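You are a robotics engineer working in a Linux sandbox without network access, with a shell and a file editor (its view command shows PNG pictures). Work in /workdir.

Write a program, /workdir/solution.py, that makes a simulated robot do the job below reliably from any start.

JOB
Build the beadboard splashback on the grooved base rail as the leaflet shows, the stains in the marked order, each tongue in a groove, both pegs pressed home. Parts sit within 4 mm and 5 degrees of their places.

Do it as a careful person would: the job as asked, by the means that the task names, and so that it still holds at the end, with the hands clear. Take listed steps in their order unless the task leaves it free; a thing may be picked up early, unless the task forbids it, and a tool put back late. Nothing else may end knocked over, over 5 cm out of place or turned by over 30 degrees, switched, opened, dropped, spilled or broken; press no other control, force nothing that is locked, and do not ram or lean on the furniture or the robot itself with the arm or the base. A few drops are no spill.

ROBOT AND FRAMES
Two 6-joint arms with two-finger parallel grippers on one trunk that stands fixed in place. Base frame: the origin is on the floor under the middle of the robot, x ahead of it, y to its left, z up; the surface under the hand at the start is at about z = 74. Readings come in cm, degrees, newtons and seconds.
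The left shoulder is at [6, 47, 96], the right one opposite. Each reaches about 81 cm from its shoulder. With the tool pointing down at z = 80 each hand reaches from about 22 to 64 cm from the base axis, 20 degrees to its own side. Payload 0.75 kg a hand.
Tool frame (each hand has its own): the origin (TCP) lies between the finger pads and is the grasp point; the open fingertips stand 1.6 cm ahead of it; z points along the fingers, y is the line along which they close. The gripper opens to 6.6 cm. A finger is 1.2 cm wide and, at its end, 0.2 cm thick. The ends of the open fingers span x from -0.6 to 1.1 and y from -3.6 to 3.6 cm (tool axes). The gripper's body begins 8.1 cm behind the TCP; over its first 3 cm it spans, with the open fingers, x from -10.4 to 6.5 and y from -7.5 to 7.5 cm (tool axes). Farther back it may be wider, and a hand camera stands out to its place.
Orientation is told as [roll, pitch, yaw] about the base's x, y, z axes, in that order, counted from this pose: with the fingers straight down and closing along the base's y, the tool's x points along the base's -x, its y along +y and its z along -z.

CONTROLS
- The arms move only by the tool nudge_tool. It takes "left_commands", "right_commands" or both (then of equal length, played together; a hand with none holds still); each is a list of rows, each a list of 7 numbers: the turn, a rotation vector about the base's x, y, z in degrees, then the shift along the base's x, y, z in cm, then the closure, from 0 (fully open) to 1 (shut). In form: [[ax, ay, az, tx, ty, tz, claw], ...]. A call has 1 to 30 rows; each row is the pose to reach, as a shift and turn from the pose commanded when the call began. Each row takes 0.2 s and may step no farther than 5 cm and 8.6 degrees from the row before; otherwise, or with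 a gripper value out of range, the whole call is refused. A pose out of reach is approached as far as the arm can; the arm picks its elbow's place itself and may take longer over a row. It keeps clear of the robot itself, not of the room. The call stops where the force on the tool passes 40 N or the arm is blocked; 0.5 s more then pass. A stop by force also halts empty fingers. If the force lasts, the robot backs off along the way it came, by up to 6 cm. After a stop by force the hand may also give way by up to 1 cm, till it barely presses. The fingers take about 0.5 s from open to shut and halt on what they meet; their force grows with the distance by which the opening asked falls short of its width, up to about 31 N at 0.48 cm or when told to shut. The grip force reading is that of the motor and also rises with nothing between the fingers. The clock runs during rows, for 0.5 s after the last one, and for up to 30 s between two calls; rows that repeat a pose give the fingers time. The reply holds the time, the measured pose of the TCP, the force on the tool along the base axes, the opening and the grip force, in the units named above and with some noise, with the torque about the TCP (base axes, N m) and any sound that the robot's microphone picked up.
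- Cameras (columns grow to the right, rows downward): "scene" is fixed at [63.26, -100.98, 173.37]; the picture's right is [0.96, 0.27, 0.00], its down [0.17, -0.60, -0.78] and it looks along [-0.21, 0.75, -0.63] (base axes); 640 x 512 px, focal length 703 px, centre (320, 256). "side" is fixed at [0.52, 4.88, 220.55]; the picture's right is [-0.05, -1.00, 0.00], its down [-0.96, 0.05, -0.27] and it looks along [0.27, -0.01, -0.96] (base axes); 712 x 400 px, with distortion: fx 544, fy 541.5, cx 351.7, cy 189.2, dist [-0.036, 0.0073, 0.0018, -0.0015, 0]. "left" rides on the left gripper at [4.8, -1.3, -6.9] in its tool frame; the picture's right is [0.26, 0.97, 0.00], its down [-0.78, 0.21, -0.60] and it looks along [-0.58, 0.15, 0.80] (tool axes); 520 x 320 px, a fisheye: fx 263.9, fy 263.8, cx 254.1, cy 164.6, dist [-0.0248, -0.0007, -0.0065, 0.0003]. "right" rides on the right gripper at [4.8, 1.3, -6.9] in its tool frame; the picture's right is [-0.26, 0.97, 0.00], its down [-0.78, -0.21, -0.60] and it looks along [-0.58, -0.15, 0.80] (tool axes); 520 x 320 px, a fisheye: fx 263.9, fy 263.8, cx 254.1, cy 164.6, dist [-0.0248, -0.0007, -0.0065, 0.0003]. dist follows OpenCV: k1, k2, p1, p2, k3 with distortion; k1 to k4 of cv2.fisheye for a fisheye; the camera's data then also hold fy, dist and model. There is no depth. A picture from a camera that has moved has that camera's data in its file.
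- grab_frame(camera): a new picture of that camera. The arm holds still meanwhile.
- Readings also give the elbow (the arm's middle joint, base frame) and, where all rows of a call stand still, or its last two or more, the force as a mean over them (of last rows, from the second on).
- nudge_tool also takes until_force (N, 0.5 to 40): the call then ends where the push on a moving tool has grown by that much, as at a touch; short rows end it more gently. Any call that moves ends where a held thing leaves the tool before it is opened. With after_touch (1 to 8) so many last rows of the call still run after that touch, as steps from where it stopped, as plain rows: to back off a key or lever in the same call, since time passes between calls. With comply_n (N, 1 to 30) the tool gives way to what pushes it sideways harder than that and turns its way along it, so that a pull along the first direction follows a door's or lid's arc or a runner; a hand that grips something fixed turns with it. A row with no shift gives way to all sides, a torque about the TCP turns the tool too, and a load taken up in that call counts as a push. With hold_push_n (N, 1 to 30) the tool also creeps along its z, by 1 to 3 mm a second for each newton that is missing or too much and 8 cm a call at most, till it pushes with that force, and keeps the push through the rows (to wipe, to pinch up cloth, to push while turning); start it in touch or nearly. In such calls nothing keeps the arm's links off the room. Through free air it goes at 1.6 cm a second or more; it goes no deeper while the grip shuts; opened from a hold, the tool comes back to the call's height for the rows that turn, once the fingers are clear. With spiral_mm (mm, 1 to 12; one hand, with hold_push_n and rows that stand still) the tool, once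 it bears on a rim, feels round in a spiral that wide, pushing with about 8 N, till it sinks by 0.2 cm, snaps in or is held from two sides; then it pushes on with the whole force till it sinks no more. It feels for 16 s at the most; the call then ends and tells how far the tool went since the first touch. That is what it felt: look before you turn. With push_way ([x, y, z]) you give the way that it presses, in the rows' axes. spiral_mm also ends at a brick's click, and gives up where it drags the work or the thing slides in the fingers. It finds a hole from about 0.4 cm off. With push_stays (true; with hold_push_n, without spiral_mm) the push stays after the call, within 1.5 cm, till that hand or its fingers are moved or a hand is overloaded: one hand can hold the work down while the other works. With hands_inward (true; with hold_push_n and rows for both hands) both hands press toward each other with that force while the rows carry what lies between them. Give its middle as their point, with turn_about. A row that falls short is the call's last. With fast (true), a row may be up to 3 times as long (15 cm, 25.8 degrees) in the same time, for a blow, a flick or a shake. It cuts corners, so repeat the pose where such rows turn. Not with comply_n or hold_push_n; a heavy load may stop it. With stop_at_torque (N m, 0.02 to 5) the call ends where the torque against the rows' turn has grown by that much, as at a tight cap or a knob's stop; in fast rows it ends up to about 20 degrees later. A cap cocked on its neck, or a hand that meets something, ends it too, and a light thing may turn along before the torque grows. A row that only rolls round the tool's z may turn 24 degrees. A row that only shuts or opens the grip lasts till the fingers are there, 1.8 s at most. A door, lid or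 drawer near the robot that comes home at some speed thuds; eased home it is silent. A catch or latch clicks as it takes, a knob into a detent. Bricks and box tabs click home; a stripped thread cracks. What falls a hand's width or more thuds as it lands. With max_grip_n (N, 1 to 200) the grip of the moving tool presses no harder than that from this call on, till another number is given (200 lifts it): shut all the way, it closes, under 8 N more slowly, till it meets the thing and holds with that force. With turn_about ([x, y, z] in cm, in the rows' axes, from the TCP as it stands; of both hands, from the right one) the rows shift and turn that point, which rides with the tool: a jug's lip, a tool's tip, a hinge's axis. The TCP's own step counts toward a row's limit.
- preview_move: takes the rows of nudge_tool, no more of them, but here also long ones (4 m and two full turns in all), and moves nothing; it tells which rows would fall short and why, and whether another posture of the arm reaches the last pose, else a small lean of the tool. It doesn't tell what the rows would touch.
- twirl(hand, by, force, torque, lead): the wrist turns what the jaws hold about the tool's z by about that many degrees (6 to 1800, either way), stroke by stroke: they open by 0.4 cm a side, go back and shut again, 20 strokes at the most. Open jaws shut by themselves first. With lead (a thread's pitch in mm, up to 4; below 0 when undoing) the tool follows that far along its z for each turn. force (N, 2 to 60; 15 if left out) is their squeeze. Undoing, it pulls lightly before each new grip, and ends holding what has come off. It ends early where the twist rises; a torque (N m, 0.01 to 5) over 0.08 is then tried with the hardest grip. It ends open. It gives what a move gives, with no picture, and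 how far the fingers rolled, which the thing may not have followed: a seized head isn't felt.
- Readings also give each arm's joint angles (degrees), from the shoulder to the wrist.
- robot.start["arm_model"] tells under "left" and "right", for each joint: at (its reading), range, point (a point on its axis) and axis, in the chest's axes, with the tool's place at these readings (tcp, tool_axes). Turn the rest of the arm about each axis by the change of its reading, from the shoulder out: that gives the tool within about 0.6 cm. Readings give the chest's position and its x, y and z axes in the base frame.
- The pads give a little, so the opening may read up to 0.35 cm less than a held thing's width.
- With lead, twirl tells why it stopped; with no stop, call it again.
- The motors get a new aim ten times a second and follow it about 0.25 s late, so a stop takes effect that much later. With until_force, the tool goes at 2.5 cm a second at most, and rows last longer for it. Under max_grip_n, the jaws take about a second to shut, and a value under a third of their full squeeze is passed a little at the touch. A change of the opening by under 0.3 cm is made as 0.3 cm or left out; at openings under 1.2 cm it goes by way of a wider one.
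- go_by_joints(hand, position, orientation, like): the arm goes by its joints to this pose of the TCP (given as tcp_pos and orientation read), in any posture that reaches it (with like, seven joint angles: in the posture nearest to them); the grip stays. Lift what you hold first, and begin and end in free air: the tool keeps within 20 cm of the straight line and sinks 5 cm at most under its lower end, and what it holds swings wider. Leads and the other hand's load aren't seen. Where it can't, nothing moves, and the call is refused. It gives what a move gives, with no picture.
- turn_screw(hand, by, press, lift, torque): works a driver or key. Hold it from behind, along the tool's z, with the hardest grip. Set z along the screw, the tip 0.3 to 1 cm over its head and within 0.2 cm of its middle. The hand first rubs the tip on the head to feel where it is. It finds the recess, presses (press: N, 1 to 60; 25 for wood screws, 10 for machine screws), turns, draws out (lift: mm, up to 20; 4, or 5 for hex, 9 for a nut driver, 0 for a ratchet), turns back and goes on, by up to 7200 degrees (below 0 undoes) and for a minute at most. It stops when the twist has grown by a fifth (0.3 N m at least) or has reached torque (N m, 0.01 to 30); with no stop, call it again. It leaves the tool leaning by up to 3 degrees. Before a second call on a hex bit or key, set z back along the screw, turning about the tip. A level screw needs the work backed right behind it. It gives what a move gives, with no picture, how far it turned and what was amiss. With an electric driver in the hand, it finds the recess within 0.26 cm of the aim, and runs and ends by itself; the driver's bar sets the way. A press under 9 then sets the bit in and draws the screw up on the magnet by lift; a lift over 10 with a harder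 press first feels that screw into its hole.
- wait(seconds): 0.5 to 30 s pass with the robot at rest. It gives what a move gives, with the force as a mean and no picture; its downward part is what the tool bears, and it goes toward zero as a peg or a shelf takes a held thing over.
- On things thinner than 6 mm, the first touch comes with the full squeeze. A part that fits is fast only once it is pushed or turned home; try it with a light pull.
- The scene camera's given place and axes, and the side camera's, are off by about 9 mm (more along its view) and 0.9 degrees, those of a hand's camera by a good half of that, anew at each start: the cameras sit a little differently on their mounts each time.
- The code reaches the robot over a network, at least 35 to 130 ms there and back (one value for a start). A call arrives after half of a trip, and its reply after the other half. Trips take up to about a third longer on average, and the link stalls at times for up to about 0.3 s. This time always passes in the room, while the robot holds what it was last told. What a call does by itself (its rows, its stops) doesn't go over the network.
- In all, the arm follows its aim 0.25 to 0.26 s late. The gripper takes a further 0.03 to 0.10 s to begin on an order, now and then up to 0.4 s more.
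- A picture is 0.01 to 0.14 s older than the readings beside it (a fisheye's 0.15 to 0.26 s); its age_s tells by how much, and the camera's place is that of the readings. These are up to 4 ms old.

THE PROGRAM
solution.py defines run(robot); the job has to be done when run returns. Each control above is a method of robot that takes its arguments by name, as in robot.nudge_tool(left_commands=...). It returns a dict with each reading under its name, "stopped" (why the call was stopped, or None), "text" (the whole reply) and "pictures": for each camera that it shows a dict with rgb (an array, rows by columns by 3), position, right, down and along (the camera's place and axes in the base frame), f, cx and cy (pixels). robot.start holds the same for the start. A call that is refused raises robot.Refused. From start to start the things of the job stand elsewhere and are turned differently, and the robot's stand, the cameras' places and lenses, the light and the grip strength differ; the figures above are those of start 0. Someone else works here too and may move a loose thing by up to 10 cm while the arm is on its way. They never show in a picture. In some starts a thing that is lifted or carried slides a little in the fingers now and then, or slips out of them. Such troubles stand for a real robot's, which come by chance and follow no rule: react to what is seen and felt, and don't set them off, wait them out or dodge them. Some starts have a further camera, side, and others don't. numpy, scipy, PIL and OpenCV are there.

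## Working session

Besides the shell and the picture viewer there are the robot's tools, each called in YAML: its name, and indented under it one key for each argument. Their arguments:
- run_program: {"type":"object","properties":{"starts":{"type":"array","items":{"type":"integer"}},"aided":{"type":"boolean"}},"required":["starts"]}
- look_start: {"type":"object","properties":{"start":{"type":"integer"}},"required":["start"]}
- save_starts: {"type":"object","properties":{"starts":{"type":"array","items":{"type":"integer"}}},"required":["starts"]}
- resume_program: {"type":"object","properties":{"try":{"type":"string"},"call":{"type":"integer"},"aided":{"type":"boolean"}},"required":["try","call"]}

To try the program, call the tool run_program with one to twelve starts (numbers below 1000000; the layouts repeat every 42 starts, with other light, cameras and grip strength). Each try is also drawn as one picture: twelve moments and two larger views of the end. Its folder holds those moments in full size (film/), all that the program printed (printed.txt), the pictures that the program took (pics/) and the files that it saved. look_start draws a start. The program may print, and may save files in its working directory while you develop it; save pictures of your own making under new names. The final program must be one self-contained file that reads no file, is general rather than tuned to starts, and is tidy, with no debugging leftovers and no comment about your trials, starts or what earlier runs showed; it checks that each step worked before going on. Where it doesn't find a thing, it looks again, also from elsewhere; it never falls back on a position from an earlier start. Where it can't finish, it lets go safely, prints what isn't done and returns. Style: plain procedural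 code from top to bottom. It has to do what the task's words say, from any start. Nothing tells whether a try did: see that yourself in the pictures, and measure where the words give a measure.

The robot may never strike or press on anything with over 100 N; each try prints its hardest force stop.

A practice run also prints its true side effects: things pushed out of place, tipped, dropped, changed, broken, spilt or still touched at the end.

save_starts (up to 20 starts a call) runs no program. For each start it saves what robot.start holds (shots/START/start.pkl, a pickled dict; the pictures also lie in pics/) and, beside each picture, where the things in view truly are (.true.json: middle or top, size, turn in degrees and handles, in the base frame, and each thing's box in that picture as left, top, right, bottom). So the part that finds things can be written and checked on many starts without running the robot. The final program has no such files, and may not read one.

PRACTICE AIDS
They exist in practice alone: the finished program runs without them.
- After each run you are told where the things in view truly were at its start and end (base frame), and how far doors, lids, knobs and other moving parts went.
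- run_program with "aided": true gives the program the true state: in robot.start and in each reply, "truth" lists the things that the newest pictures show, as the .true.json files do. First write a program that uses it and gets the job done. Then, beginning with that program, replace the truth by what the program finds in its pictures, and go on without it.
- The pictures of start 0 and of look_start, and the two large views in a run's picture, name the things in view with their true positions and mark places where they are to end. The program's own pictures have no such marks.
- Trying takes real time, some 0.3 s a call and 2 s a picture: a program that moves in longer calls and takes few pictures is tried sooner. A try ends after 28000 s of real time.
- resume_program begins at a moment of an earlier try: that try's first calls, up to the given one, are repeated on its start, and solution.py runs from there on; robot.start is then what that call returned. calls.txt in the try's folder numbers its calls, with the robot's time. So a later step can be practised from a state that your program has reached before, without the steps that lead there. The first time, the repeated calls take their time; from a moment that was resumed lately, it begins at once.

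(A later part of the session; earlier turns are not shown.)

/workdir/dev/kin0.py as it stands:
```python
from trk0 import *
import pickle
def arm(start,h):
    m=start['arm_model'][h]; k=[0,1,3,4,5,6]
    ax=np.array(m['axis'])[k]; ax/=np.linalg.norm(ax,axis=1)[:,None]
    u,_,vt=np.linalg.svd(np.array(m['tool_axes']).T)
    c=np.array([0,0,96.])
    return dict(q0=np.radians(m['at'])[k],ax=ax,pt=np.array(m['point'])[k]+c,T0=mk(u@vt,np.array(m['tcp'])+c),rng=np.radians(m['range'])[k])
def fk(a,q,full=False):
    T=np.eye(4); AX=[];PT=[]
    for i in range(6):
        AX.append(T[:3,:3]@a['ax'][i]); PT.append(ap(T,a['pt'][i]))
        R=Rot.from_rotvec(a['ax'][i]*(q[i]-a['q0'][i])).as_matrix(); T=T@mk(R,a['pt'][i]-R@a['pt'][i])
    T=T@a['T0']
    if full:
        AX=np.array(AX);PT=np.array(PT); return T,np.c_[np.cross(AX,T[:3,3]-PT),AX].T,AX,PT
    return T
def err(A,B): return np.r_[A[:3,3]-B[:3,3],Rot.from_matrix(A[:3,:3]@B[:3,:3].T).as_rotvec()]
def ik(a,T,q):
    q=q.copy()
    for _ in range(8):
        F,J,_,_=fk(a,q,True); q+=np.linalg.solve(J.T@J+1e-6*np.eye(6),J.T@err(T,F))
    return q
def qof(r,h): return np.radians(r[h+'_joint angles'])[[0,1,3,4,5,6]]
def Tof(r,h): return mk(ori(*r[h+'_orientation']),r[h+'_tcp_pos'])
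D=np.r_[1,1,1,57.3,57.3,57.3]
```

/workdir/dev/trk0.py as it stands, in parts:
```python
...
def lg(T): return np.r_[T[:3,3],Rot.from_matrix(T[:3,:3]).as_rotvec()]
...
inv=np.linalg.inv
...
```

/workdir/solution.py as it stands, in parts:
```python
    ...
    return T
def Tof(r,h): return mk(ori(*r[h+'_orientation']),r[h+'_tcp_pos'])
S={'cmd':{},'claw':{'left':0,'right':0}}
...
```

View /workdir/v/m.png

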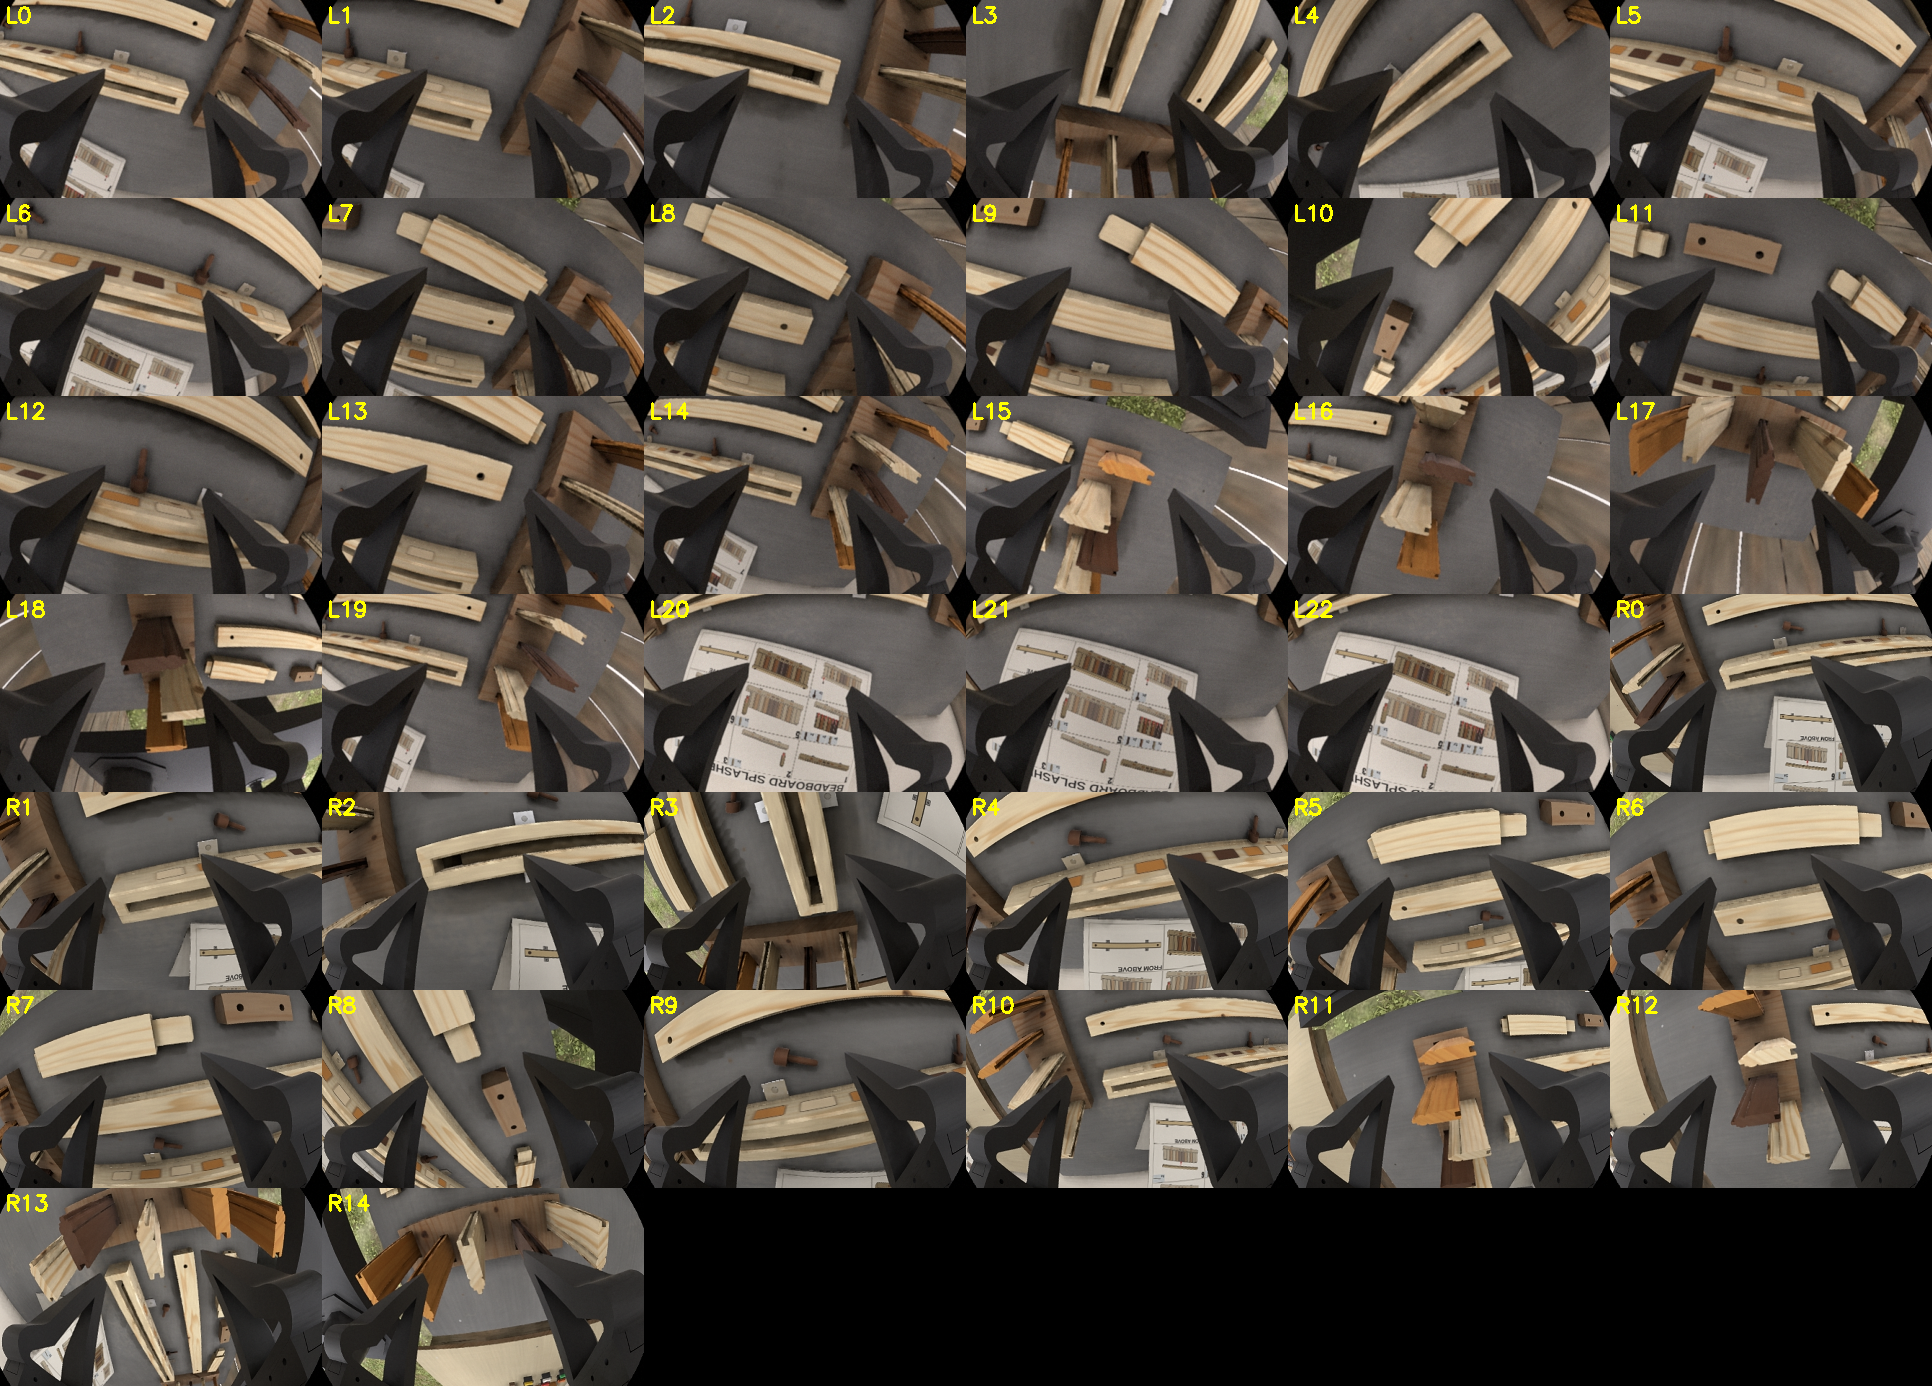

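```bash
cd /workdir/dev; cat > t5.py <<'E'
from kin0 import *
np.set_printoptions(precision=2,suppress=True,linewidth=200)
for s in (1,2,3):
    P,L=pickle.load(open(f'/workdir/runs/006_start{s}/data.pkl','rb'))
    for h in('left','right'):
        a=arm(L[0],h); rows=[]; qp=None
        for i,r in enumerate(L):
            q=qof(r,h); T=Tof(r,h); q=ik(a,T,q); qc=ik(a,r['cmd'][h],q); F,J,AX,PT=fk(a,q,True)
            w=np.r_[r[h+'_contact_force'],np.array(r[h+'_moment'])*100]; tau=J.T@w/100
            rows.append((r['tag'],np.degrees(q),np.degrees(qc-q),tau,np.degrees(q-qp) if qp is not None else 0*q)); qp=q
        lag=np.array([r[2] for r in rows]); tau=np.array([r[3] for r in rows]); dq=np.array([r[4] for r in rows]); Q=np.array([r[1] for r in rows])
        act=np.array([i for i in range(len(L)) if i>0 and abs(lg(inv(L[i]['cmd'][h])@L[i-1]['cmd'][h])).max()>1e-6])
        print(s,h,len(act))
        for j in range(6):
            A=np.c_[tau[act,j],np.ones(len(act))]; c,*_=np.linalg.lstsq(A,lag[act,j],rcond=None); res=lag[act,j]-A@c
            big=[i for i in act if rows[i][0]=='big']
            p=[lag[i,j] for i in big if dq[i,j]>1.5]; m=[lag[i,j] for i in big if dq[i,j]<-1.5]
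            print(' J',j+1,'lag/tau',c,'res',res.std().round(3),' + ',np.array(p),' - ',np.array(m))
E
python3 t5.py
```

```text
1 left 65
 J 1 lag/tau [-0.37 -0.62] res 0.66  +  [ 0.83  0.52 -0.    1.29  0.01  0.31]  -  [-0.16 -0.54 -0.94  1.3   1.39 -1.18 -0.52]
 J 2 lag/tau [0.35 3.09] res 1.664  +  [ 0.61 -1.48 11.37  7.18  5.77  3.54  4.2   7.27]  -  [-0.77 -0.87  2.7   4.29  2.89  2.94  2.86  2.62  3.75]
 J 3 lag/tau [ -0.47 -10.9 ] res 3.244  +  [  0.23   0.5  -11.38 -13.33 -10.93  -9.82 -11.16  -9.04  -8.7 ]  -  [ -1.52   1.36 -22.84 -16.83 -14.83 -11.59 -11.43 -17.59]
 J 4 lag/tau [-0.51  2.26] res 1.602  +  [ 1.1   6.7  -1.63 -1.93  3.03  1.42]  -  [-1.37  4.47 -0.18 -0.31 -2.83  0.86  1.82  0.45]
 J 5 lag/tau [0.33 7.19] res 2.22  +  [ 0.48 -1.03  7.77 11.39  8.6   7.09  7.46  8.5  11.87]  -  [-0.12 -3.2   8.97 10.25  7.32  9.13  7.51  6.86]
 J 6 lag/tau [-0.01  6.8 ] res 1.905  +  [-0.64 14.31  7.5   5.91  9.54  7.27  8.06  8.03]  -  [-0.26  0.58  7.49  9.64  9.13  5.95  7.73  9.18]
1 right 65
 J 1 lag/tau [-2.2  -2.19] res 3.123  +  [ -5.62  -5.05 -12.03  -0.23  -4.8   -8.64  -6.17]  -  [ 0.02 -0.26  0.61 -8.62 -7.08 -8.9 ]
 J 2 lag/tau [-0.06 11.95] res 3.289  +  [ 0.26  7.79 11.52 18.23 16.67 20.23 16.31]  -  [-1.06  2.81  7.84 12.92 13.52 13.86 12.83 13.49 12.91]
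 J 3 lag/tau [ -0.28 -18.91] res 5.752  +  [  0.52  -1.3  -11.66 -24.87 -20.22 -21.   -16.09 -20.42 -10.13]  -  [ -0.65  -8.14 -15.7    1.26 -30.6  -32.32 -25.8 ]
 J 4 lag/tau [-3.19 -6.29] res 6.84  +  [ -0.21  -3.79   4.76   2.67  11.02 -10.04  -1.9    2.3    8.48]  -  [-5.2  10.99  9.36 11.76  5.3   6.06]
 J 5 lag/tau [ 0.14 11.12] res 3.953  +  [ 0.03  8.65 -4.6  13.68 21.69 13.6   4.46]  -  [-0.34 -0.9  12.26  2.29 16.69 12.02 17.64 13.34 15.44]
 J 6 lag/tau [20.23 -7.27] res 3.747  +  [-10.48  -5.12 -14.03  -9.39 -18.17 -15.89 -22.79]  -  [ -0.18  -0.41  -6.13  -2.77  -6.31 -19.16 -15.74 -12.72  -5.8  -15.04]
2 left 65
 J 1 lag/tau [ 0.34 -4.51] res 5.521  +  [ 0.98  7.96 10.01 -7.32]  -  [-0.08 -0.76 -0.1   7.88  6.12  6.25  0.01 12.29]
 J 2 lag/tau [-1.2  -3.68] res 40.13  +  [ -1.74   0.01 -24.13   4.73   6.09]  -  [ -1.21  -0.38 -17.35 -17.35   2.25 -24.81   3.67  -0.08  -1.93  -8.02]
 J 3 lag/tau [-3.39 -3.48] res 80.472  +  [  1.04   0.26 636.98  21.58  11.23  -9.27  30.15 -18.47 -11.97 -16.33  -3.72]  -  [  2.48   0.13  22.83 -20.06 -22.51]
 J 4 lag/tau [-9.32 14.46] res 102.496  +  [  1.65  -0.14 -29.59 -27.32 -24.45 -35.1  -20.36 -30.58]  -  [ -1.83 -24.79 -29.09  19.56 -11.06]
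 J 5 lag/tau [ 8.3  25.65] res 44.883  +  [ -2.07   0.1   -4.43 -14.85  42.72  37.48  13.72]  -  [ -0.83  -0.36  -8.26  26.08 -20.01  37.57  39.93]
 J 6 lag/tau [-404.88   -0.82] res 101.545  +  [-1.35 -0.03 23.   -6.91 17.21]  -  [-0.27  1.07 20.27 15.31  1.88 23.89 27.31 20.04 31.51]
2 right 65
 J 1 lag/tau [-0.39 -2.26] res 2.997  +  [ -0.15  -5.33  -4.88 -11.74  -0.71  -5.11  -8.69  -6.43]  -  [-0.14  0.52 -8.38 -6.98 -8.5 ]
 J 2 lag/tau [-0.16 11.02] res 4.06  +  [ 0.33 -4.68 10.58 -3.56 15.57 19.08 15.83]  -  [-0.95  2.58  7.26 12.03 12.85 12.97 12.19 12.85 12.06]
 J 3 lag/tau [  0.08 -17.56] res 7.837  +  [  0.28  -1.19 -11.43 -24.36 -19.82 -20.47 -15.6  -19.98 -10.23]  -  [ -0.81  16.15 -14.49   1.37  12.47 -31.   -25.95]
 J 4 lag/tau [-6.24 -5.78] res 6.042  +  [-0.04 -3.11  4.68  2.76 10.32 -8.95 -1.06  2.88  7.9 ]  -  [-5.36 10.24  8.87 10.99  5.35  5.63]
 J 5 lag/tau [-0.29 10.72] res 4.885  +  [ 0.01 -3.6  -4.31 -7.86 20.66 13.54  4.78]  -  [-0.04 -0.83 11.28  2.29 15.86 12.14 17.25 12.89 14.87]
 J 6 lag/tau [ 8.11 -7.03] res 3.812  +  [  0.04  -9.38  -4.36 -12.83  -9.41 -17.47 -15.68 -21.29]  -  [ -0.65  -7.15  -2.48 -13.36 -18.3  -15.28 -12.35  -6.06 -15.  ]
3 left 65
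 J 1 lag/tau [ 0.77 -1.57] res 1.516  +  [0.76 1.26 0.6  2.81 0.71 0.75]  -  [-0.01 -0.65 -0.12  2.43  2.39 -2.63 -0.77]
 J 2 lag/tau [-0.43  3.3 ] res 3.089  +  [  0.47  -1.66   3.44 -18.24   6.32   4.55   5.21   7.67]  -  [-0.59 -0.36  1.32  1.48 -0.49 -0.47  3.3   3.12  3.11]
 J 3 lag/tau [-0.19 -9.77] res 6.949  +  [ -0.26  -0.29  -7.68  -8.8   -5.82  -3.64 -10.63  -9.67  -7.17]  -  [ -0.95   1.67  -8.84  39.46 -14.   -12.25 -11.75 -17.28]
 J 4 lag/tau [-8.26  2.91] res 3.944  +  [ 1.19  1.   -6.15 -5.79 -0.42 -5.3 ]  -  [ -1.69  -0.4  -14.13  -2.95  -8.03   5.21  -1.91   0.56]
 J 5 lag/tau [0.17 9.46] res 4.507  +  [ -1.35   4.29 -15.67   6.07   2.76  11.2   12.38  14.81]  -  [-0.02  0.22 -0.06  7.2  12.84  2.9  11.97 11.96  7.61]
 J 6 lag/tau [17.72 -1.22] res 3.064  +  [-0.69  1.88 19.09 -0.92  5.42 -3.17  0.96 -0.1 ]  -  [-0.2   0.74  0.68  1.86  2.5   0.55 -0.22  0.24  3.38]
3 right 65
 J 1 lag/tau [-1.64 -2.03] res 3.159  +  [ -5.58  -4.92 -11.73  -0.4   -4.74  -8.21  -5.98]  -  [-0.14 -0.11  0.76 -8.43 -6.82 -8.54]
 J 2 lag/tau [-0.53 11.19] res 4.764  +  [  0.4  -17.03  11.13  20.63  16.05  19.53  15.83]  -  [-1.2   2.96  7.65 12.6  13.46 12.47 12.82 12.46]
 J 3 lag/tau [ -0.25 -17.76] res 8.2  +  [  0.9   -1.58 -11.54 -24.25 -19.44 -20.55 -15.41 -19.59 -10.09]  -  [ -0.7   29.98 -15.12   1.19 -35.69 -31.16 -25.17]
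 J 4 lag/tau [ 0.16 -6.18] res 6.567  +  [-0.39 -3.96  4.38  2.36 10.36 -9.37 -1.73  1.83  7.68]  -  [-14.09  10.62   9.11  11.11   4.73   5.33]
 J 5 lag/tau [ 0.09 10.29] res 5.032  +  [  0.15 -16.2   -4.27  16.19  20.86  12.92   4.55]  -  [-0.64 -0.64 11.4   2.49 15.96 11.41 16.94 12.37 14.76]
 J 6 lag/tau [12.74 -6.93] res 3.701  +  [-10.2   -4.69 -13.29  -9.   -16.76 -15.49 -21.35]  -  [ -0.44  -0.48 -11.67  -2.25  -4.95 -18.57 -14.78 -12.17  -5.8  -14.05]
```

```bash
cd /workdir/dev; python3 - <<'E'
from kin0 import *
np.set_printoptions(precision=3,suppress=True,linewidth=200)
o=[]
for s in range(46):
    d=pickle.load(open(f'/workdir/shots/{s}/start.pkl','rb'))
    for h in ('left','right'):
        m=d['arm_model'][h]; P=np.array(m['point']); q=np.radians(m['at'])
        e=P[3]-P[1]
        o.append([*d['chest position'],*np.array(d['chest axes'])[0],P[1][0],abs(P[1][1]),P[1][2],np.linalg.norm(e),np.degrees(np.arctan2(np.hypot(e[0],e[1]),e[2])-q[1]),np.linalg.norm(P[5]-P[3]),np.linalg.norm(m['tcp']-P[5])])
o=np.array(o); print(o.mean(0)); print(o.std(0))
import json
for s in range(42):
    t=json.load(open(f'/workdir/shots/{s}/pics/000_side.true.json'))['things'] if True else 0
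    g={}
    for x in t: g.setdefault(x['name'],[]).append(x)
    b=np.array([x['centre'] for n in g if 'board' in n for x in g[n]]); dx=round(b[:,0].min()-29.8); dy=round(b[:,1].max()-35.5)
    f=lambda n:' '.join('(%.0f,%.0f,%.0f)'%(x['centre'][0]-49.5-dx,x['centre'][1]+1-dy,x['yaw']) for x in g.get(n,[]))
    print(s,(dx,dy),'cap',f('cap rail'),'TP',f('tongued post'),'GP',f('grooved post'),'peg',f('locking peg'),'L',f('leaflet'))
E
```

```text
[ 0.    -0.001 95.999  1.     0.     0.     6.    47.     0.    30.585 11.227 30.    19.974]
[0.012 0.009 0.011 0.    0.    0.    0.    0.    0.    0.003 0.006 0.004 0.002]
0 (0, 0) cap (-12,0,-90) TP (-20,20,170) GP (-20,-16,-4) peg (-4,8,-68) (-6,-12,171) L (24,-2,-110)
1 (5, 5) cap (-7,-2,-87) TP (-15,3,-177) GP (-21,-17,-14) peg (4,-4,84) (-18,21,-135) L 
2 (10, -10) cap (-10,2,-92) TP (-22,20,167) GP (-17,-19,-1) peg (5,-5,-143) (-4,-5,-18) L 
3 (0, 0) cap (-13,1,-88) TP (-21,18,169) GP (-21,-17,6) peg (-6,-3,0) (7,6,-141) L 
4 (0, -5) cap (-12,0,-90) TP (-19,20,-176) GP (-22,-18,3) peg (-6,7,-54) (-17,3,46) L (23,12,-104)
5 (5, 5) cap (-13,2,-94) TP (-23,19,-171) GP (-22,-14,-3) peg (8,10,-26) (6,-26,-1) L 
6 (0, 0) cap (11,14,81) TP (-17,13,-153) GP (-18,-20,15) peg (-9,26,-129) (12,-19,-160) L 
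7 (5, 5) cap (-11,2,-88) TP (-23,19,177) GP (-24,-18,-7) peg (9,13,144) (-18,-21,159) L 
8 (5, 5) cap (-11,-1,-86) TP (-23,16,-173) GP (-20,-15,9) peg (13,5,178) (4,-3,124) L 
9 (5, 5) cap (-14,-4,-93) TP (-24,18,179) GP (-21,-16,0) peg (-26,-16,-171) (-6,-0,73) L 
10 (5, -10) cap (-10,-2,-86) TP (-22,16,176) GP (-20,-15,5) peg (9,6,-38) (-19,-29,-171) L 
11 (5, 5) cap (-8,2,-85) TP (-17,16,179) GP (-21,-18,17) peg (9,25,58) (9,9,-164) L 
12 (5, 10) cap (-14,-1,-87) TP (-23,20,175) GP (-21,-16,0) peg (-6,2,137) (-26,-14,158) L 
13 (5, 5) cap (-11,-1,-98) TP (-24,15,179) GP (-22,-18,-2) peg (-3,-9,89) (-23,-31,23) L 
14 (5, 5) cap (-9,4,-92) TP (-22,19,173) GP (-17,-17,12) peg (-24,2,-169) (12,6,-155) L 
15 (0, -10) cap (14,-14,-85) TP (-11,11,172) GP (-19,-15,8) peg (-12,-22,104) (-10,-5,-82) L (30,-4,-90)
16 (5, 5) cap (-11,-3,-89) TP (-21,19,169) GP (-24,-17,6) peg (-6,15,-173) (-18,-10,132) L 
17 (5, 5) cap (-14,2,-88) TP (-23,16,177) GP (-21,-16,4) peg (3,9,22) (-25,30,165) L (21,9,-78)
18 (5, 5) cap (-12,1,-86) TP (-22,22,-168) GP (-20,-17,0) peg (-4,-10,-152) (-26,-12,111) L (19,-13,-82)
19 (5, 5) cap (-13,-2,-86) TP (-24,16,177) GP (-22,-17,0) peg (5,-0,-17) (-6,27,-166) L 
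20 (10, 10) cap (-14,1,90) TP (-21,15,-179) GP (-22,-17,-9) peg (-26,28,145) (-8,17,154) L 
21 (5, -10) cap (-11,0,-92) TP (-19,17,175) GP (-23,-20,10) peg (-17,1,128) (8,-23,111) L 
22 (0, -5) cap (13,-16,82) TP (-11,5,-158) GP (-13,-15,-5) peg (7,15,-139) (-18,19,45) L 
23 (0, -5) cap (-14,2,93) TP (-23,20,-179) GP (-21,-13,0) peg (-7,-9,172) (7,-8,156) L 
24 (10, 5) cap (-13,2,-94) TP (-23,17,-180) GP (-23,-19,-13) peg (7,12,-107) (-6,-17,177) L 
25 (5, -10) cap (-12,1,-89) TP (-24,18,176) GP (-20,-16,3) peg (4,-4,123) (6,8,-170) L 
26 (0, 10) cap (13,12,-91) TP (-8,10,-176) GP (-16,-14,0) peg (4,22,-169) (4,17,-115) L 
27 (0, 5) cap (-8,-2,-93) TP (-20,19,-177) GP (-19,-16,26) peg (-12,28,94) (14,10,-42) L 
28 (5, -5) cap (-15,-0,-93) TP (-23,17,-170) GP (-22,-16,-7) peg (3,-11,146) (-7,-0,135) L 
29 (0, -5) cap (-14,2,-85) TP (-22,16,180) GP (-22,-18,0) peg (-6,6,142) (11,-7,159) L 
30 (5, -5) cap (11,-19,-86) TP (-23,16,-171) GP (-17,-14,27) peg (-4,16,143) (-10,21,145) L 
31 (5, 5) cap (-15,2,-92) TP (-22,17,177) GP (-23,-15,5) peg (10,-0,85) (-6,2,-174) L 
32 (10, 10) cap (-11,-1,97) TP (-22,20,-175) GP (-24,-15,-1) peg (9,19,117) (-25,3,176) L 
33 (5, 0) cap (-8,3,95) TP (-21,16,180) GP (-22,-20,-1) peg (9,-11,-107) (-16,-27,-130) L 
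34 (5, 5) cap (-13,-3,-85) TP (-23,17,175) GP (-23,-15,-2) peg (-6,22,18) (11,-14,36) L 
35 (5, 5) cap (-14,4,-89) TP (-23,20,-175) GP (-20,-15,-2) peg (-8,10,114) (-24,-27,107) L 
36 (5, 5) cap (-10,-1,-92) TP (-19,21,162) GP (-23,-18,4) peg (7,-5,109) (7,-16,175) L 
37 (5, 5) cap (-11,-1,-88) TP (-22,17,171) GP (-20,-20,10) peg (-8,28,0) (-17,-8,62) L 
38 (5, 5) cap (-11,-1,-100) TP (-23,22,-177) GP (-22,-19,4) peg (4,4,-17) (4,10,2) L 
39 (5, -5) cap (-10,-2,82) TP (-22,19,-167) GP (-20,-16,0) peg (-26,2,82) (-26,-21,117) L 
40 (5, 5) cap (-14,0,-87) TP (-24,20,177) GP (-23,-18,7) peg (-7,24,-169) (-7,-4,-41) L 
41 (0, 10) cap (12,13,86) TP (-18,19,-153) GP (-14,-18,-12) peg (-8,25,120) (5,8,17) L 
```

```bash
mkdir -p /workdir/src && cd /workdir/src && cat > p1_geometry.py <<'E'
"""Builds the beadboard splashback with two arms. Lengths are in cm, angles in radians."""
from types import SimpleNamespace as Record

import cv2
import numpy as np
from numpy.linalg import inv, norm
from scipy.spatial.transform import Rotation

DEG = np.pi / 180
TABLE = 74.0
UP = np.array([0.0, 0.0, 1.0])

state = Record()


class GiveUp(Exception):
    """Raised with the reason why the job cannot be finished."""


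# ---------------------------------------------------------------- poses

def pose(turn=None, at=(0, 0, 0)):
    T = np.eye(4)
    T[:3, 3] = at
    if turn is not None:
        T[:3, :3] = turn
    return T


def shift(x=0.0, y=0.0, z=0.0):
    return pose(at=(x, y, z))


def spin(axis, angle):
    """Turn about a coordinate axis; takes an array of angles too."""
    angle = np.asarray(angle, float)
    T = np.broadcast_to(np.eye(4), angle.shape + (4, 4)).copy()
    i, j = (axis + 1) % 3, (axis + 2) % 3
    T[..., i, i] = T[..., j, j] = np.cos(angle)
    T[..., j, i] = np.sin(angle)
    T[..., i, j] = -T[..., j, i]
    return T


def twist(v):
    """Pose from a shift and a rotation vector."""
    return pose(Rotation.from_rotvec(v[3:]).as_matrix(), v[:3])


def untwist(T):
    return np.r_[T[:3, 3], Rotation.from_matrix(T[:3, :3]).as_rotvec()]


def gap(A, B):
    """Shift and rotation vector from pose B to pose A, in the base's axes."""
    return np.r_[A[:3, 3] - B[:3, 3], Rotation.from_matrix(A[:3, :3] @ B[:3, :3].T).as_rotvec()]


def nudged(T, v):
    """Pose T shifted and turned about its own origin, in the base's axes."""
    return pose(Rotation.from_rotvec(v[3:]).as_matrix() @ T[:3, :3], T[:3, 3] + v[:3])


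def apply(T, points):
    return np.asarray(points, float) @ np.swapaxes(T[..., :3, :3], -1, -2) + (
        T[:3, 3] if T.ndim == 2 else T[..., None, :3, 3])


def unit(v):
    return v / (norm(v, axis=-1, keepdims=True) + 1e-12)


def grid(*axes):
    return np.stack(np.meshgrid(*axes, indexing="ij"), -1).reshape(-1, len(axes)).astype(float)


def between(A, B, step=1.0, turn=4 * DEG):
    """Poses on the straight line from A to B, both included."""
    v = gap(B, A)
    n = int(max(1, np.ceil(norm(v[:3]) / step), np.ceil(norm(v[3:]) / turn)))
    return np.array([nudged(A, v * k / n) for k in range(n + 1)])


E
cat > p2_arms.py <<'E'
# ---------------------------------------------------------------- arms

REAL_JOINTS = [0, 1, 3, 4, 5, 6]
JOINT_LOW = np.array([-120, -70, 28, -160, 14, -168]) * DEG
JOINT_HIGH = np.array([120, 68, 165, 160, 118, 168]) * DEG
OPENING = 6.6


def make_arm(start, name):
    model = start["arm_model"][name]
    points = np.array(model["point"]) + start["chest position"]
    side = 1 if name == "left" else -1
    upper = points[3] - points[1]
    arm = Record(name=name, side=side, shoulder=points[1], signs=np.array([-side, 1, 1, -side, 1, -side]),
                 upper=norm(upper), fore=norm(points[5] - points[3]),
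                 crank=np.arctan2(norm(upper[:2]), upper[2]) - model["at"][1] * DEG,
                 hand=norm(np.add(model["tcp"], start["chest position"]) - points[5]),
                 claw=0.0, held=None, grip=None)
    take_reading(arm, start)
    arm.command = arm.joints.copy()
    return arm


def take_reading(arm, reply):
    turn = Rotation.from_euler("xyz", reply[arm.name + "_orientation"], degrees=True).as_matrix()
    rough = np.array(reply[arm.name + "_joint angles"])[REAL_JOINTS] * DEG * arm.signs
    tool = pose(turn @ np.diag([-1.0, 1.0, -1.0]), reply[arm.name + "_tcp_pos"])
    J = jacobian(arm, rough)
    weights = np.r_[1, 1, 1, 20, 20, 20][:, None] ** 2
    arm.joints = rough + np.linalg.solve(J.T @ (weights * J) + 20 * np.eye(6),
                                         J.T @ (weights[:, 0] * gap(tool, links(arm, rough)[-1])))
    arm.width = reply[arm.name + "_width"]
    arm.wrench = np.r_[reply[arm.name + "_contact_force"], np.multiply(reply[arm.name + "_moment"], 100)]


def links(arm, u):
    """Frames at the six joints and the tool, for joint angles u (an array of them too)."""
    waist = shift(*arm.shoulder) @ spin(2, u[..., 0])
    upper = waist @ spin(1, u[..., 1])
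    fore = upper @ shift(arm.upper * np.sin(arm.crank), 0, arm.upper * np.cos(arm.crank)) @ spin(1, u[..., 2])
    roll = fore @ shift(z=arm.fore) @ spin(2, u[..., 3])
    wrist = roll @ spin(1, u[..., 4])
    flange = wrist @ spin(2, u[..., 5])
    return waist, upper, fore, roll, wrist, flange, flange @ shift(z=arm.hand)


def jacobian(arm, u):
    frames = links(arm, u)
    axes = np.stack([F[..., :3, k] for F, k in zip(frames, (2, 1, 1, 2, 1, 2))], -2)
    origins = np.stack([F[..., :3, 3] for F in frames[:6]], -2)
    return np.swapaxes(np.concatenate([np.cross(axes, frames[6][..., None, :3, 3] - origins), axes], -1), -1, -2)


def joints_for(arm, T):
    """Joint angles that put the tool at T (an array of poses too); NaN where there are none."""
    w = T[..., :3, 3] - arm.hand * T[..., :3, 2] - arm.shoulder
    cosine = ((w ** 2).sum(-1) - arm.upper ** 2 - arm.fore ** 2) / (2 * arm.upper * arm.fore)
    bend = np.arccos(np.where(abs(cosine) < 1, cosine, np.nan))
    waist = np.arctan2(w[..., 1], w[..., 0])
    lift = (np.arctan2(norm(w[..., :2], axis=-1), w[..., 2]) - arm.crank
            - np.arctan2(arm.fore * np.sin(bend), arm.upper + arm.fore * np.cos(bend)))
    elbow = bend + arm.crank
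    W = np.swapaxes(spin(2, waist) @ spin(1, lift + elbow), -1, -2) @ T
    return np.stack([waist, lift, elbow, np.arctan2(W[..., 1, 2], W[..., 0, 2]),
                     np.arccos(np.clip(W[..., 2, 2], -1, 1)), np.arctan2(W[..., 2, 1], -W[..., 2, 0])], -1)


def within_limits(u):
    return ((u > JOINT_LOW) & (u < JOINT_HIGH)).all(-1)


def gravity_torque(arm, u, load=0.0):
    """Torque of the arm's weight about each joint, in N m."""
    frames = links(arm, u)
    masses = ((1, (2, 0, 20), 0.8), (2, (0, 0, 17), 0.73), (4, (0, 0, 4), 0.12),
              (5, (-1.5, 0, 10), 0.65), (6, (0, 0, 0), load))
    torque = np.zeros(u.shape)
    for link, centre, mass in masses:
        at = frames[link][..., :3, :3] @ np.array(centre, float) + frames[link][..., :3, 3]
        for j, k in list(enumerate((2, 1, 1, 2, 1, 2)))[:link + 1]:
            torque[..., j] -= 0.0981 * mass * np.cross(frames[j][..., :3, k], at - frames[j][..., :3, 3])[..., 2]
    return torque


E
cat > ../dev/exp1.py <<'E'
import pickle,time
LOG=[];PICS=[]
def send(arm,U,tag,**kw):
    C=links(arm,arm.command)[-1]; rows=[]
    for u in U:
        v=gap(links(arm,u)[-1],C); rows.append([float(x) for x in np.r_[v[3:]/DEG,v[:3],arm.claw]])
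    r=state.robot.nudge_tool(**{arm.name+'_commands':rows},**kw); arm.command=U[-1]; take_reading(arm,r)
    LOG.append(dict(h=arm.name,tag=tag,U=np.array(U),u=arm.joints,w=arm.wrench,t=r['t'],text=r['text'],stopped=r['stopped'],raw=r[arm.name+'_joint angles']))
    if r['stopped']: print(tag,r['stopped'])
    return r
def jline(arm,a,b,ease=True):
    for n in range(1,80):
        s=np.arange(n+1)/n
        if ease and n>2: s=.5*s+.5*(1-np.cos(np.pi*s))/2
        U=a+(b-a)*s[:,None]; T=links(arm,U)[-1]; g=np.array([gap(T[i+1],T[i]) for i in range(n)])
        if norm(g[:,:3],axis=1).max()<3.5 and norm(g[:,3:],axis=1).max()<7.5*DEG: return U[1:]
def go(arm,u,tag):
    U=jline(arm,arm.command,u)
    for k in range(0,len(U),30): send(arm,U[k:k+30],tag if k+30>=len(U) else 'part')
def run(robot):
    state.robot=robot; st=robot.start; rng=np.random.default_rng(int(abs(st['left_tcp_pos'][0])*100))
    arms=[make_arm(st,h) for h in('left','right')]
    b=np.array([x['centre'] for x in st['truth'] if 'board' in x['name']]) if isinstance(st['truth'],list) else np.array([x['centre'] for x in st['truth']['things'] if 'board' in x['name']])
    dx=round(b[:,0].min()-29.8); dy=round(b[:,1].max()-35.5); print(dx,dy)
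    a=arms[0]
    for z in (80,105):
        C=links(a,a.command)[-1]
        for d in (59,59.5,60,60.3,60.5):
            r=np.sqrt(d*d-(z+14-96)**2); T=shift(*a.shoulder[:2],0)@spin(2,-.3)@shift(r,0,z+14)@spin(1,135*DEG)@shift(z=20); v=gap(T,C)
            print(d,robot.preview_move(left_commands=[[float(x) for x in np.r_[v[3:]/DEG,v[:3],0]]])['text'][:200])
    park=np.array([0,-20,105,0,85,0])*DEG
    for a in arms: go(a,park*[1,1,1,1,1,1]+np.r_[-a.side*.2,0,0,0,0,0],'big')
    def safe(a,U):
        T=links(a,U)[-1]; P=apply(T,np.array([[0,0,1.6],[-10.4,0,-7.5],[6.5,0,-6],[0,7.5,-7],[0,-7.5,-7],[0,3.6,1.6],[0,-3.6,1.6],[0,0,-20],[-10.4,0,-13]]))
        floor=np.where((abs(P[...,1]-dy+1)>24),94.5,83.); floor=np.where(P[...,0]>60+dx,104,floor)
        return (P[...,2]>floor).all() and within_limits(U).all() and (P[...,1]*a.side>-18).all() and (P[...,0]>18).all()
    for a in arms:
        for i in range(32):
            while True:
                at=np.array([rng.uniform(28,54)+dx,a.side*rng.uniform(-10,40)+dy,rng.uniform(86,102)])
                T=shift(*at)@spin(2,rng.uniform(-4,4))@spin(1,np.pi+rng.uniform(0,60)*DEG)@spin(2,rng.uniform(-4,4)); u=joints_for(a,T)
                if not within_limits(u) or u[2]<36*DEG: continue
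                cam=apply(T,[4.8,0,-6.9]); d=T[:3,:3]@[-.35,0,.94]
                if d[2]>-.5: continue
                hit=cam+d*(76-cam[2])/d[2]
                if 30<hit[0]-dx<52 and abs(hit[1]-dy)<36 and abs(u-a.command).max()<2.6 and safe(a,jline(a,a.command,u)): break
            go(a,u,'big')
            if i%4==0:
                r=robot.wait(seconds=1.5); take_reading(a,r); LOG.append(dict(h=a.name,tag='wait',U=a.command[None],u=a.joints,w=a.wrench,t=r['t']))
            for k in range(2): send(a,(a.command+rng.normal(size=6)*DEG*rng.choice([.3,.8,1.5]))[None],'small')
            p=robot.grab_frame(camera=a.name)['pictures'][a.name]; PICS.append((a.name,p,a.joints,a.width,a.command))
        go(a,np.r_[a.command[0],park[1:]],'big'); go(a,park+np.r_[-a.side*.2,0,0,0,0,0],'big')
    pickle.dump((st,PICS,LOG,(dx,dy)),open('data.pkl','wb'))
    import os; print(os.getcwd(),os.path.exists('/workdir/src'),os.cpu_count())
E
cat p1_geometry.py p2_arms.py ../dev/exp1.py > ../solution.py; cd ..; python3 - <<'E'
import pickle,numpy as np
exec(open('solution.py').read())
d=pickle.load(open('shots/0/start.pkl','rb'))
for h in('left','right'):
    a=make_arm(d,h); print(a.joints/DEG, links(a,a.joints)[-1].round(3), joints_for(a,links(a,a.joints)[-1])/DEG, gravity_torque(a,a.joints))
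P,L=pickle.load(open('runs/006_start1/data.pkl','rb')); print(type(L[0]['truth']), L[5]['text'])
E
```

```text
[-4.27501136e+01  1.61670166e+01  8.15424879e+01  4.39499233e-02
  8.34287148e+01 -4.25476286e+01] [[-1.0000e+00  4.0000e-03 -1.4000e-02  3.7882e+01]
 [ 4.0000e-03  1.0000e+00  1.4000e-02  1.7540e+01]
 [ 1.4000e-02  1.4000e-02 -1.0000e+00  9.9161e+01]
 [ 0.0000e+00  0.0000e+00  0.0000e+00  1.0000e+00]] [-4.27501136e+01  1.61670166e+01  8.15424879e+01  4.39499233e-02
  8.34287148e+01 -4.25476286e+01] [ 0.00000000e+00  6.16721331e+00  3.50882637e+00 -6.46034203e-02
  5.68491595e-02  1.33833515e-03]
[5.22739203e+01 1.87721758e+01 7.89567212e+01 1.67011100e-02
 8.35438583e+01 5.20617874e+01] [[-1.0000e+00 -4.0000e-03 -1.4000e-02  3.3269e+01]
 [-4.0000e-03  1.0000e+00 -1.7000e-02 -1.1752e+01]
 [ 1.4000e-02 -1.7000e-02 -1.0000e+00  9.8479e+01]
 [ 0.0000e+00  0.0000e+00  0.0000e+00  1.0000e+00]] [5.22739203e+01 1.87721758e+01 7.89567212e+01 1.67011100e-02
 8.35438583e+01 5.20617874e+01] [ 0.00000000e+00  6.39907219e+00  3.49536065e+00  7.45548111e-02
  4.35812917e-02 -1.65856662e-03]
<class 'list'> t: 9.5
left_tcp_pos: [41.74, 15.09, 99.75]
left_orientation: [0.1, 0.1, 0.0]
left_contact_force: [-3.7, 3.0, -0.5]
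left_mean force: [-4.32, 3.15, -0.76]
left_moment: [0.09, 0.05, 0.07]
left_width: 2.59
left_grip_force: 0.0
left_joint angles: [41.8, 24.8, 0.0, 67.2, 0.0, 88.2, 41.8]
left_elbow: [19.41, 34.99, 120.7]
right_tcp_pos: [32.27, -14.35, 99.23]
right_orientation: [-1.0, 0.8, 0.2]
right_contact_force: [-2.4, -1.6, -0.1]
right_mean force: [-1.6, -1.71, -0.54]
right_moment: [0.03, -0.05, 0.0]
right_width: 6.61
right_grip_force: 0.0
right_joint angles: [51.2, 13.3, 0.0, 85.6, 0.0, 82.4, 50.9]
right_elbow: [14.02, -37.08, 123.8]
left joints allow a turn about the tool's z of: [210.0, -130.0]
chest position: [0.01, 0.01, 96.0]
chest axes: [[1.0, 0.0, 0.0], [0.0, 1.0, 0.0], [0.0, 0.0, 1.0]]
```

run_program:
  starts: [0,1,2]
  aided: true

```text
start 0: the program crashed; ended at 151 s after 112 calls; force stops 0; side effects: none; picture: runs/007_start0/film.png
truly, at the start (base frame, cm): bare pine board middle [46.6, 33.1, 82.5], turned -90.0 degrees; honey pine board middle [29.8, -35.5, 82.5], turned -90.0 degrees; bare pine board middle [52.2, -35.5, 82.5], turned -90.0 degrees; honey pine board middle [29.8, 35.5, 82.5], turned -90.0 degrees; walnut pine board middle [41.0, 35.5, 82.5], turned -90.0 degrees; walnut pine board middle [46.6, -37.9, 82.5], turned -90.0 degrees; honey pine board middle [35.4, -37.9, 82.5], turned -90.0 degrees; bare pine board middle [35.4, 33.1, 82.5], turned -90.0 degrees; honey pine board middle [52.2, 35.5, 82.5], turned -90.0 degrees; bare pine board middle [41.0, -35.5, 82.5], turned -90.0 degrees; tongued post middle [29.9, 18.7, 75.3], turned 170.0 degrees; grooved post middle [29.2, -17.0, 75.3], turned -4.0 degrees; cap rail middle [37.5, -1.0, 75.1], turned -90.0 degrees; locking peg middle [45.2, 6.7, 74.8], turned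 -68.0 degrees; locking peg middle [43.6, -13.2, 74.8], turned 171.0 degrees; leaflet middle [74.0, -3.1, 87.3], turned -110.0 degrees
truly, at the end (base frame, cm): bare pine board middle [46.6, 33.1, 82.5], turned -90.0 degrees; honey pine board middle [29.8, -35.5, 82.5], turned -90.0 degrees; bare pine board middle [52.2, -35.5, 82.5], turned -90.0 degrees; honey pine board middle [29.8, 35.5, 82.5], turned -90.0 degrees; walnut pine board middle [41.0, 35.5, 82.5], turned -90.0 degrees; walnut pine board middle [46.6, -37.9, 82.5], turned -90.0 degrees; honey pine board middle [35.4, -37.9, 82.5], turned -90.0 degrees; bare pine board middle [35.4, 33.1, 82.5], turned -90.0 degrees; honey pine board middle [52.2, 35.5, 82.5], turned -90.0 degrees; bare pine board middle [41.0, -35.5, 82.5], turned -90.0 degrees; tongued post middle [29.9, 18.7, 75.3], turned 170.0 degrees; grooved post middle [29.2, -17.0, 75.3], turned -4.0 degrees; cap rail middle [37.5, -1.0, 75.1], turned -90.0 degrees; locking peg middle [45.2, 6.7, 74.8], turned -68.0 degrees; locking peg middle [43.6, -13.2, 74.8], turned 171.0 degrees; leaflet middle [74.0, -3.1, 87.3], turned -110.0 degrees
0 0
59 every row is in reach
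59.5 every row is in reach
60 left hand would fall short: row 1 (row 1: joint 2 at its end (1 is at the shoulder); short by 0.4 cm and 0.0 degrees; no clear posture reaches the last pose from here; it does with the tool turned by 
60.3 left hand would fall short: row 1 (row 1: joint 2 at its end (1 is at the shoulder); short by 0.8 cm and 1.0 degrees; no clear posture reaches the last pose from here; it does with the tool turned by 
60.5 left hand would fall short: row 1 (row 1: joint 2 at its end (1 is at the shoulder); short by 1.2 cm and 1.0 degrees; no clear posture reaches the last pose from here; it does with the tool turned by 
59 every row is in reach
59.5 every row is in reach
60 every row is in reach
60.3 every row is in reach
60.5 every row is in reach
Traceback (most recent call last):
  File "solution.py", line 217, in run
    for k in range(2): send(a,(a.command+rng.normal(size=6)*DEG*rng.choice([.3,.8,1.5]))[None],'small')
                       ~~~~^^^^^^^^^^^^^^^^^^^^^^^^^^^^^^^^^^^^^^^^^^^^^^^^^^^^^^^^^^^^^^^^^^^^^^^^^^^^
  File "solution.py", line 174, in send
    r=state.robot.nudge_tool(**{arm.name+'_commands':rows},**kw); arm.command=U[-1]; take_reading(arm,r)
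Refused: row 1 steps farther than a row can; nothing moved

start 1: the program ran to its end; ended at 409 s after 289 calls; force stops 0; side effects: none; picture: runs/007_start1/film.png
truly, at the start (base frame, cm): bare pine board middle [51.6, 38.1, 82.5], turned -90.0 degrees; honey pine board middle [34.8, -30.5, 82.5], turned -90.0 degrees; bare pine board middle [57.2, -30.5, 82.5], turned -90.0 degrees; honey pine board middle [34.8, 40.5, 82.5], turned -90.0 degrees; walnut pine board middle [46.0, 40.5, 82.5], turned -90.0 degrees; walnut pine board middle [51.6, -32.9, 82.5], turned -90.0 degrees; honey pine board middle [40.4, -32.9, 82.5], turned -90.0 degrees; bare pine board middle [40.4, 38.1, 82.5], turned -90.0 degrees; honey pine board middle [57.2, 40.5, 82.5], turned -90.0 degrees; bare pine board middle [46.0, -30.5, 82.5], turned -90.0 degrees; tongued post middle [39.2, 7.1, 75.3], turned -177.0 degrees; grooved post middle [33.7, -13.1, 75.3], turned -14.0 degrees; cap rail middle [47.5, 1.6, 75.1], turned -87.0 degrees; locking peg middle [59.0, 0.4, 74.8], turned 84.0 degrees; locking peg middle [36.3, 25.4, 74.8], turned -135.0 degrees
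truly, at the end (base frame, cm): bare pine board middle [51.6, 38.1, 82.5], turned -90.0 degrees; honey pine board middle [34.8, -30.5, 82.5], turned -90.0 degrees; bare pine board middle [57.2, -30.5, 82.5], turned -90.0 degrees; honey pine board middle [34.8, 40.5, 82.5], turned -90.0 degrees; walnut pine board middle [46.0, 40.5, 82.5], turned -90.0 degrees; walnut pine board middle [51.6, -32.9, 82.5], turned -90.0 degrees; honey pine board middle [40.4, -32.9, 82.5], turned -90.0 degrees; bare pine board middle [40.4, 38.1, 82.5], turned -90.0 degrees; honey pine board middle [57.2, 40.5, 82.5], turned -90.0 degrees; bare pine board middle [46.0, -30.5, 82.5], turned -90.0 degrees; tongued post middle [39.2, 7.1, 75.3], turned -177.0 degrees; grooved post middle [33.7, -13.1, 75.3], turned -14.0 degrees; cap rail middle [47.5, 1.6, 75.1], turned -87.0 degrees; locking peg middle [59.0, 0.4, 74.8], turned 84.0 degrees; locking peg middle [36.3, 25.4, 74.8], turned -135.0 degrees
5 5
59 every row is in reach
59.5 every row is in reach
60 left hand would fall short: row 1 (row 1: joint 2 at its end (1 is at the shoulder); short by 0.6 cm and 0.0 degrees; no clear posture reaches the last pose from here; it does with the tool turned by 
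60.3 left hand would fall short: row 1 (row 1: joint 2 at its end (1 is at the shoulder); short by 1.0 cm and 1.0 degrees; no clear posture reaches the last pose from here; it does with the tool turned by 
60.5 left hand would fall short: row 1 (row 1: joint 2 at its end (1 is at the shoulder); short by 1.3 cm and 1.0 degrees; no clear posture reaches the last pose from here; it does with the tool turned by 
59 every row is in reach
59.5 every row is in reach
60 every row is in reach
60.3 every row is in reach
60.5 every row is in reach
/workdir/runs/007_start1 True 2

start 2: the program ran to its end; ended at 387 s after 288 calls; force stops 0; side effects: none; picture: runs/007_start2/film.png
truly, at the start (base frame, cm): bare pine board middle [56.6, 23.1, 82.5], turned -90.0 degrees; honey pine board middle [39.8, -45.5, 82.5], turned -90.0 degrees; bare pine board middle [62.2, -45.5, 82.5], turned -90.0 degrees; honey pine board middle [39.8, 25.5, 82.5], turned -90.0 degrees; walnut pine board middle [51.0, 25.5, 82.5], turned -90.0 degrees; walnut pine board middle [56.6, -47.9, 82.5], turned -90.0 degrees; honey pine board middle [45.4, -47.9, 82.5], turned -90.0 degrees; bare pine board middle [45.4, 23.1, 82.5], turned -90.0 degrees; honey pine board middle [62.2, 25.5, 82.5], turned -90.0 degrees; bare pine board middle [51.0, -45.5, 82.5], turned -90.0 degrees; tongued post middle [37.7, 8.5, 75.3], turned 167.0 degrees; grooved post middle [42.8, -29.7, 75.3], turned -1.0 degrees; cap rail middle [49.5, -8.5, 75.1], turned -92.0 degrees; locking peg middle [64.2, -15.7, 74.8], turned -143.0 degrees; locking peg middle [55.6, -16.2, 74.8], turned -18.0 degrees
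truly, at the end (base frame, cm): bare pine board middle [56.6, 23.1, 82.5], turned -90.0 degrees; honey pine board middle [39.8, -45.5, 82.5], turned -90.0 degrees; bare pine board middle [62.2, -45.5, 82.5], turned -90.0 degrees; honey pine board middle [39.8, 25.5, 82.5], turned -90.0 degrees; walnut pine board middle [51.0, 25.5, 82.5], turned -90.0 degrees; walnut pine board middle [56.6, -47.9, 82.5], turned -90.0 degrees; honey pine board middle [45.4, -47.9, 82.5], turned -90.0 degrees; bare pine board middle [45.4, 23.1, 82.5], turned -90.0 degrees; honey pine board middle [62.2, 25.5, 82.5], turned -90.0 degrees; bare pine board middle [51.0, -45.5, 82.5], turned -90.0 degrees; tongued post middle [37.7, 8.5, 75.3], turned 167.0 degrees; grooved post middle [42.8, -29.7, 75.3], turned -1.0 degrees; cap rail middle [49.5, -8.5, 75.1], turned -92.0 degrees; locking peg middle [64.2, -15.7, 74.8], turned -143.0 degrees; locking peg middle [55.6, -16.2, 74.8], turned -18.0 degrees
10 -10
59 every row is in reach
59.5 every row is in reach
60 every row is in reach
60.3 left hand would fall short: row 1 (row 1: joint 2 at its end (1 is at the shoulder); short by 0.8 cm and 1.0 degrees; no clear posture reaches the last pose from here; it does with the tool turned by 
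60.5 left hand would fall short: row 1 (row 1: joint 2 at its end (1 is at the shoulder); short by 1.1 cm and 1.0 degrees; no clear posture reaches the last pose from here; it does with the tool turned by 
59 every row is in reach
59.5 every row is in reach
60 every row is in reach
60.3 every row is in reach
60.5 every row is in reach
/workdir/runs/007_start2 True 2
```

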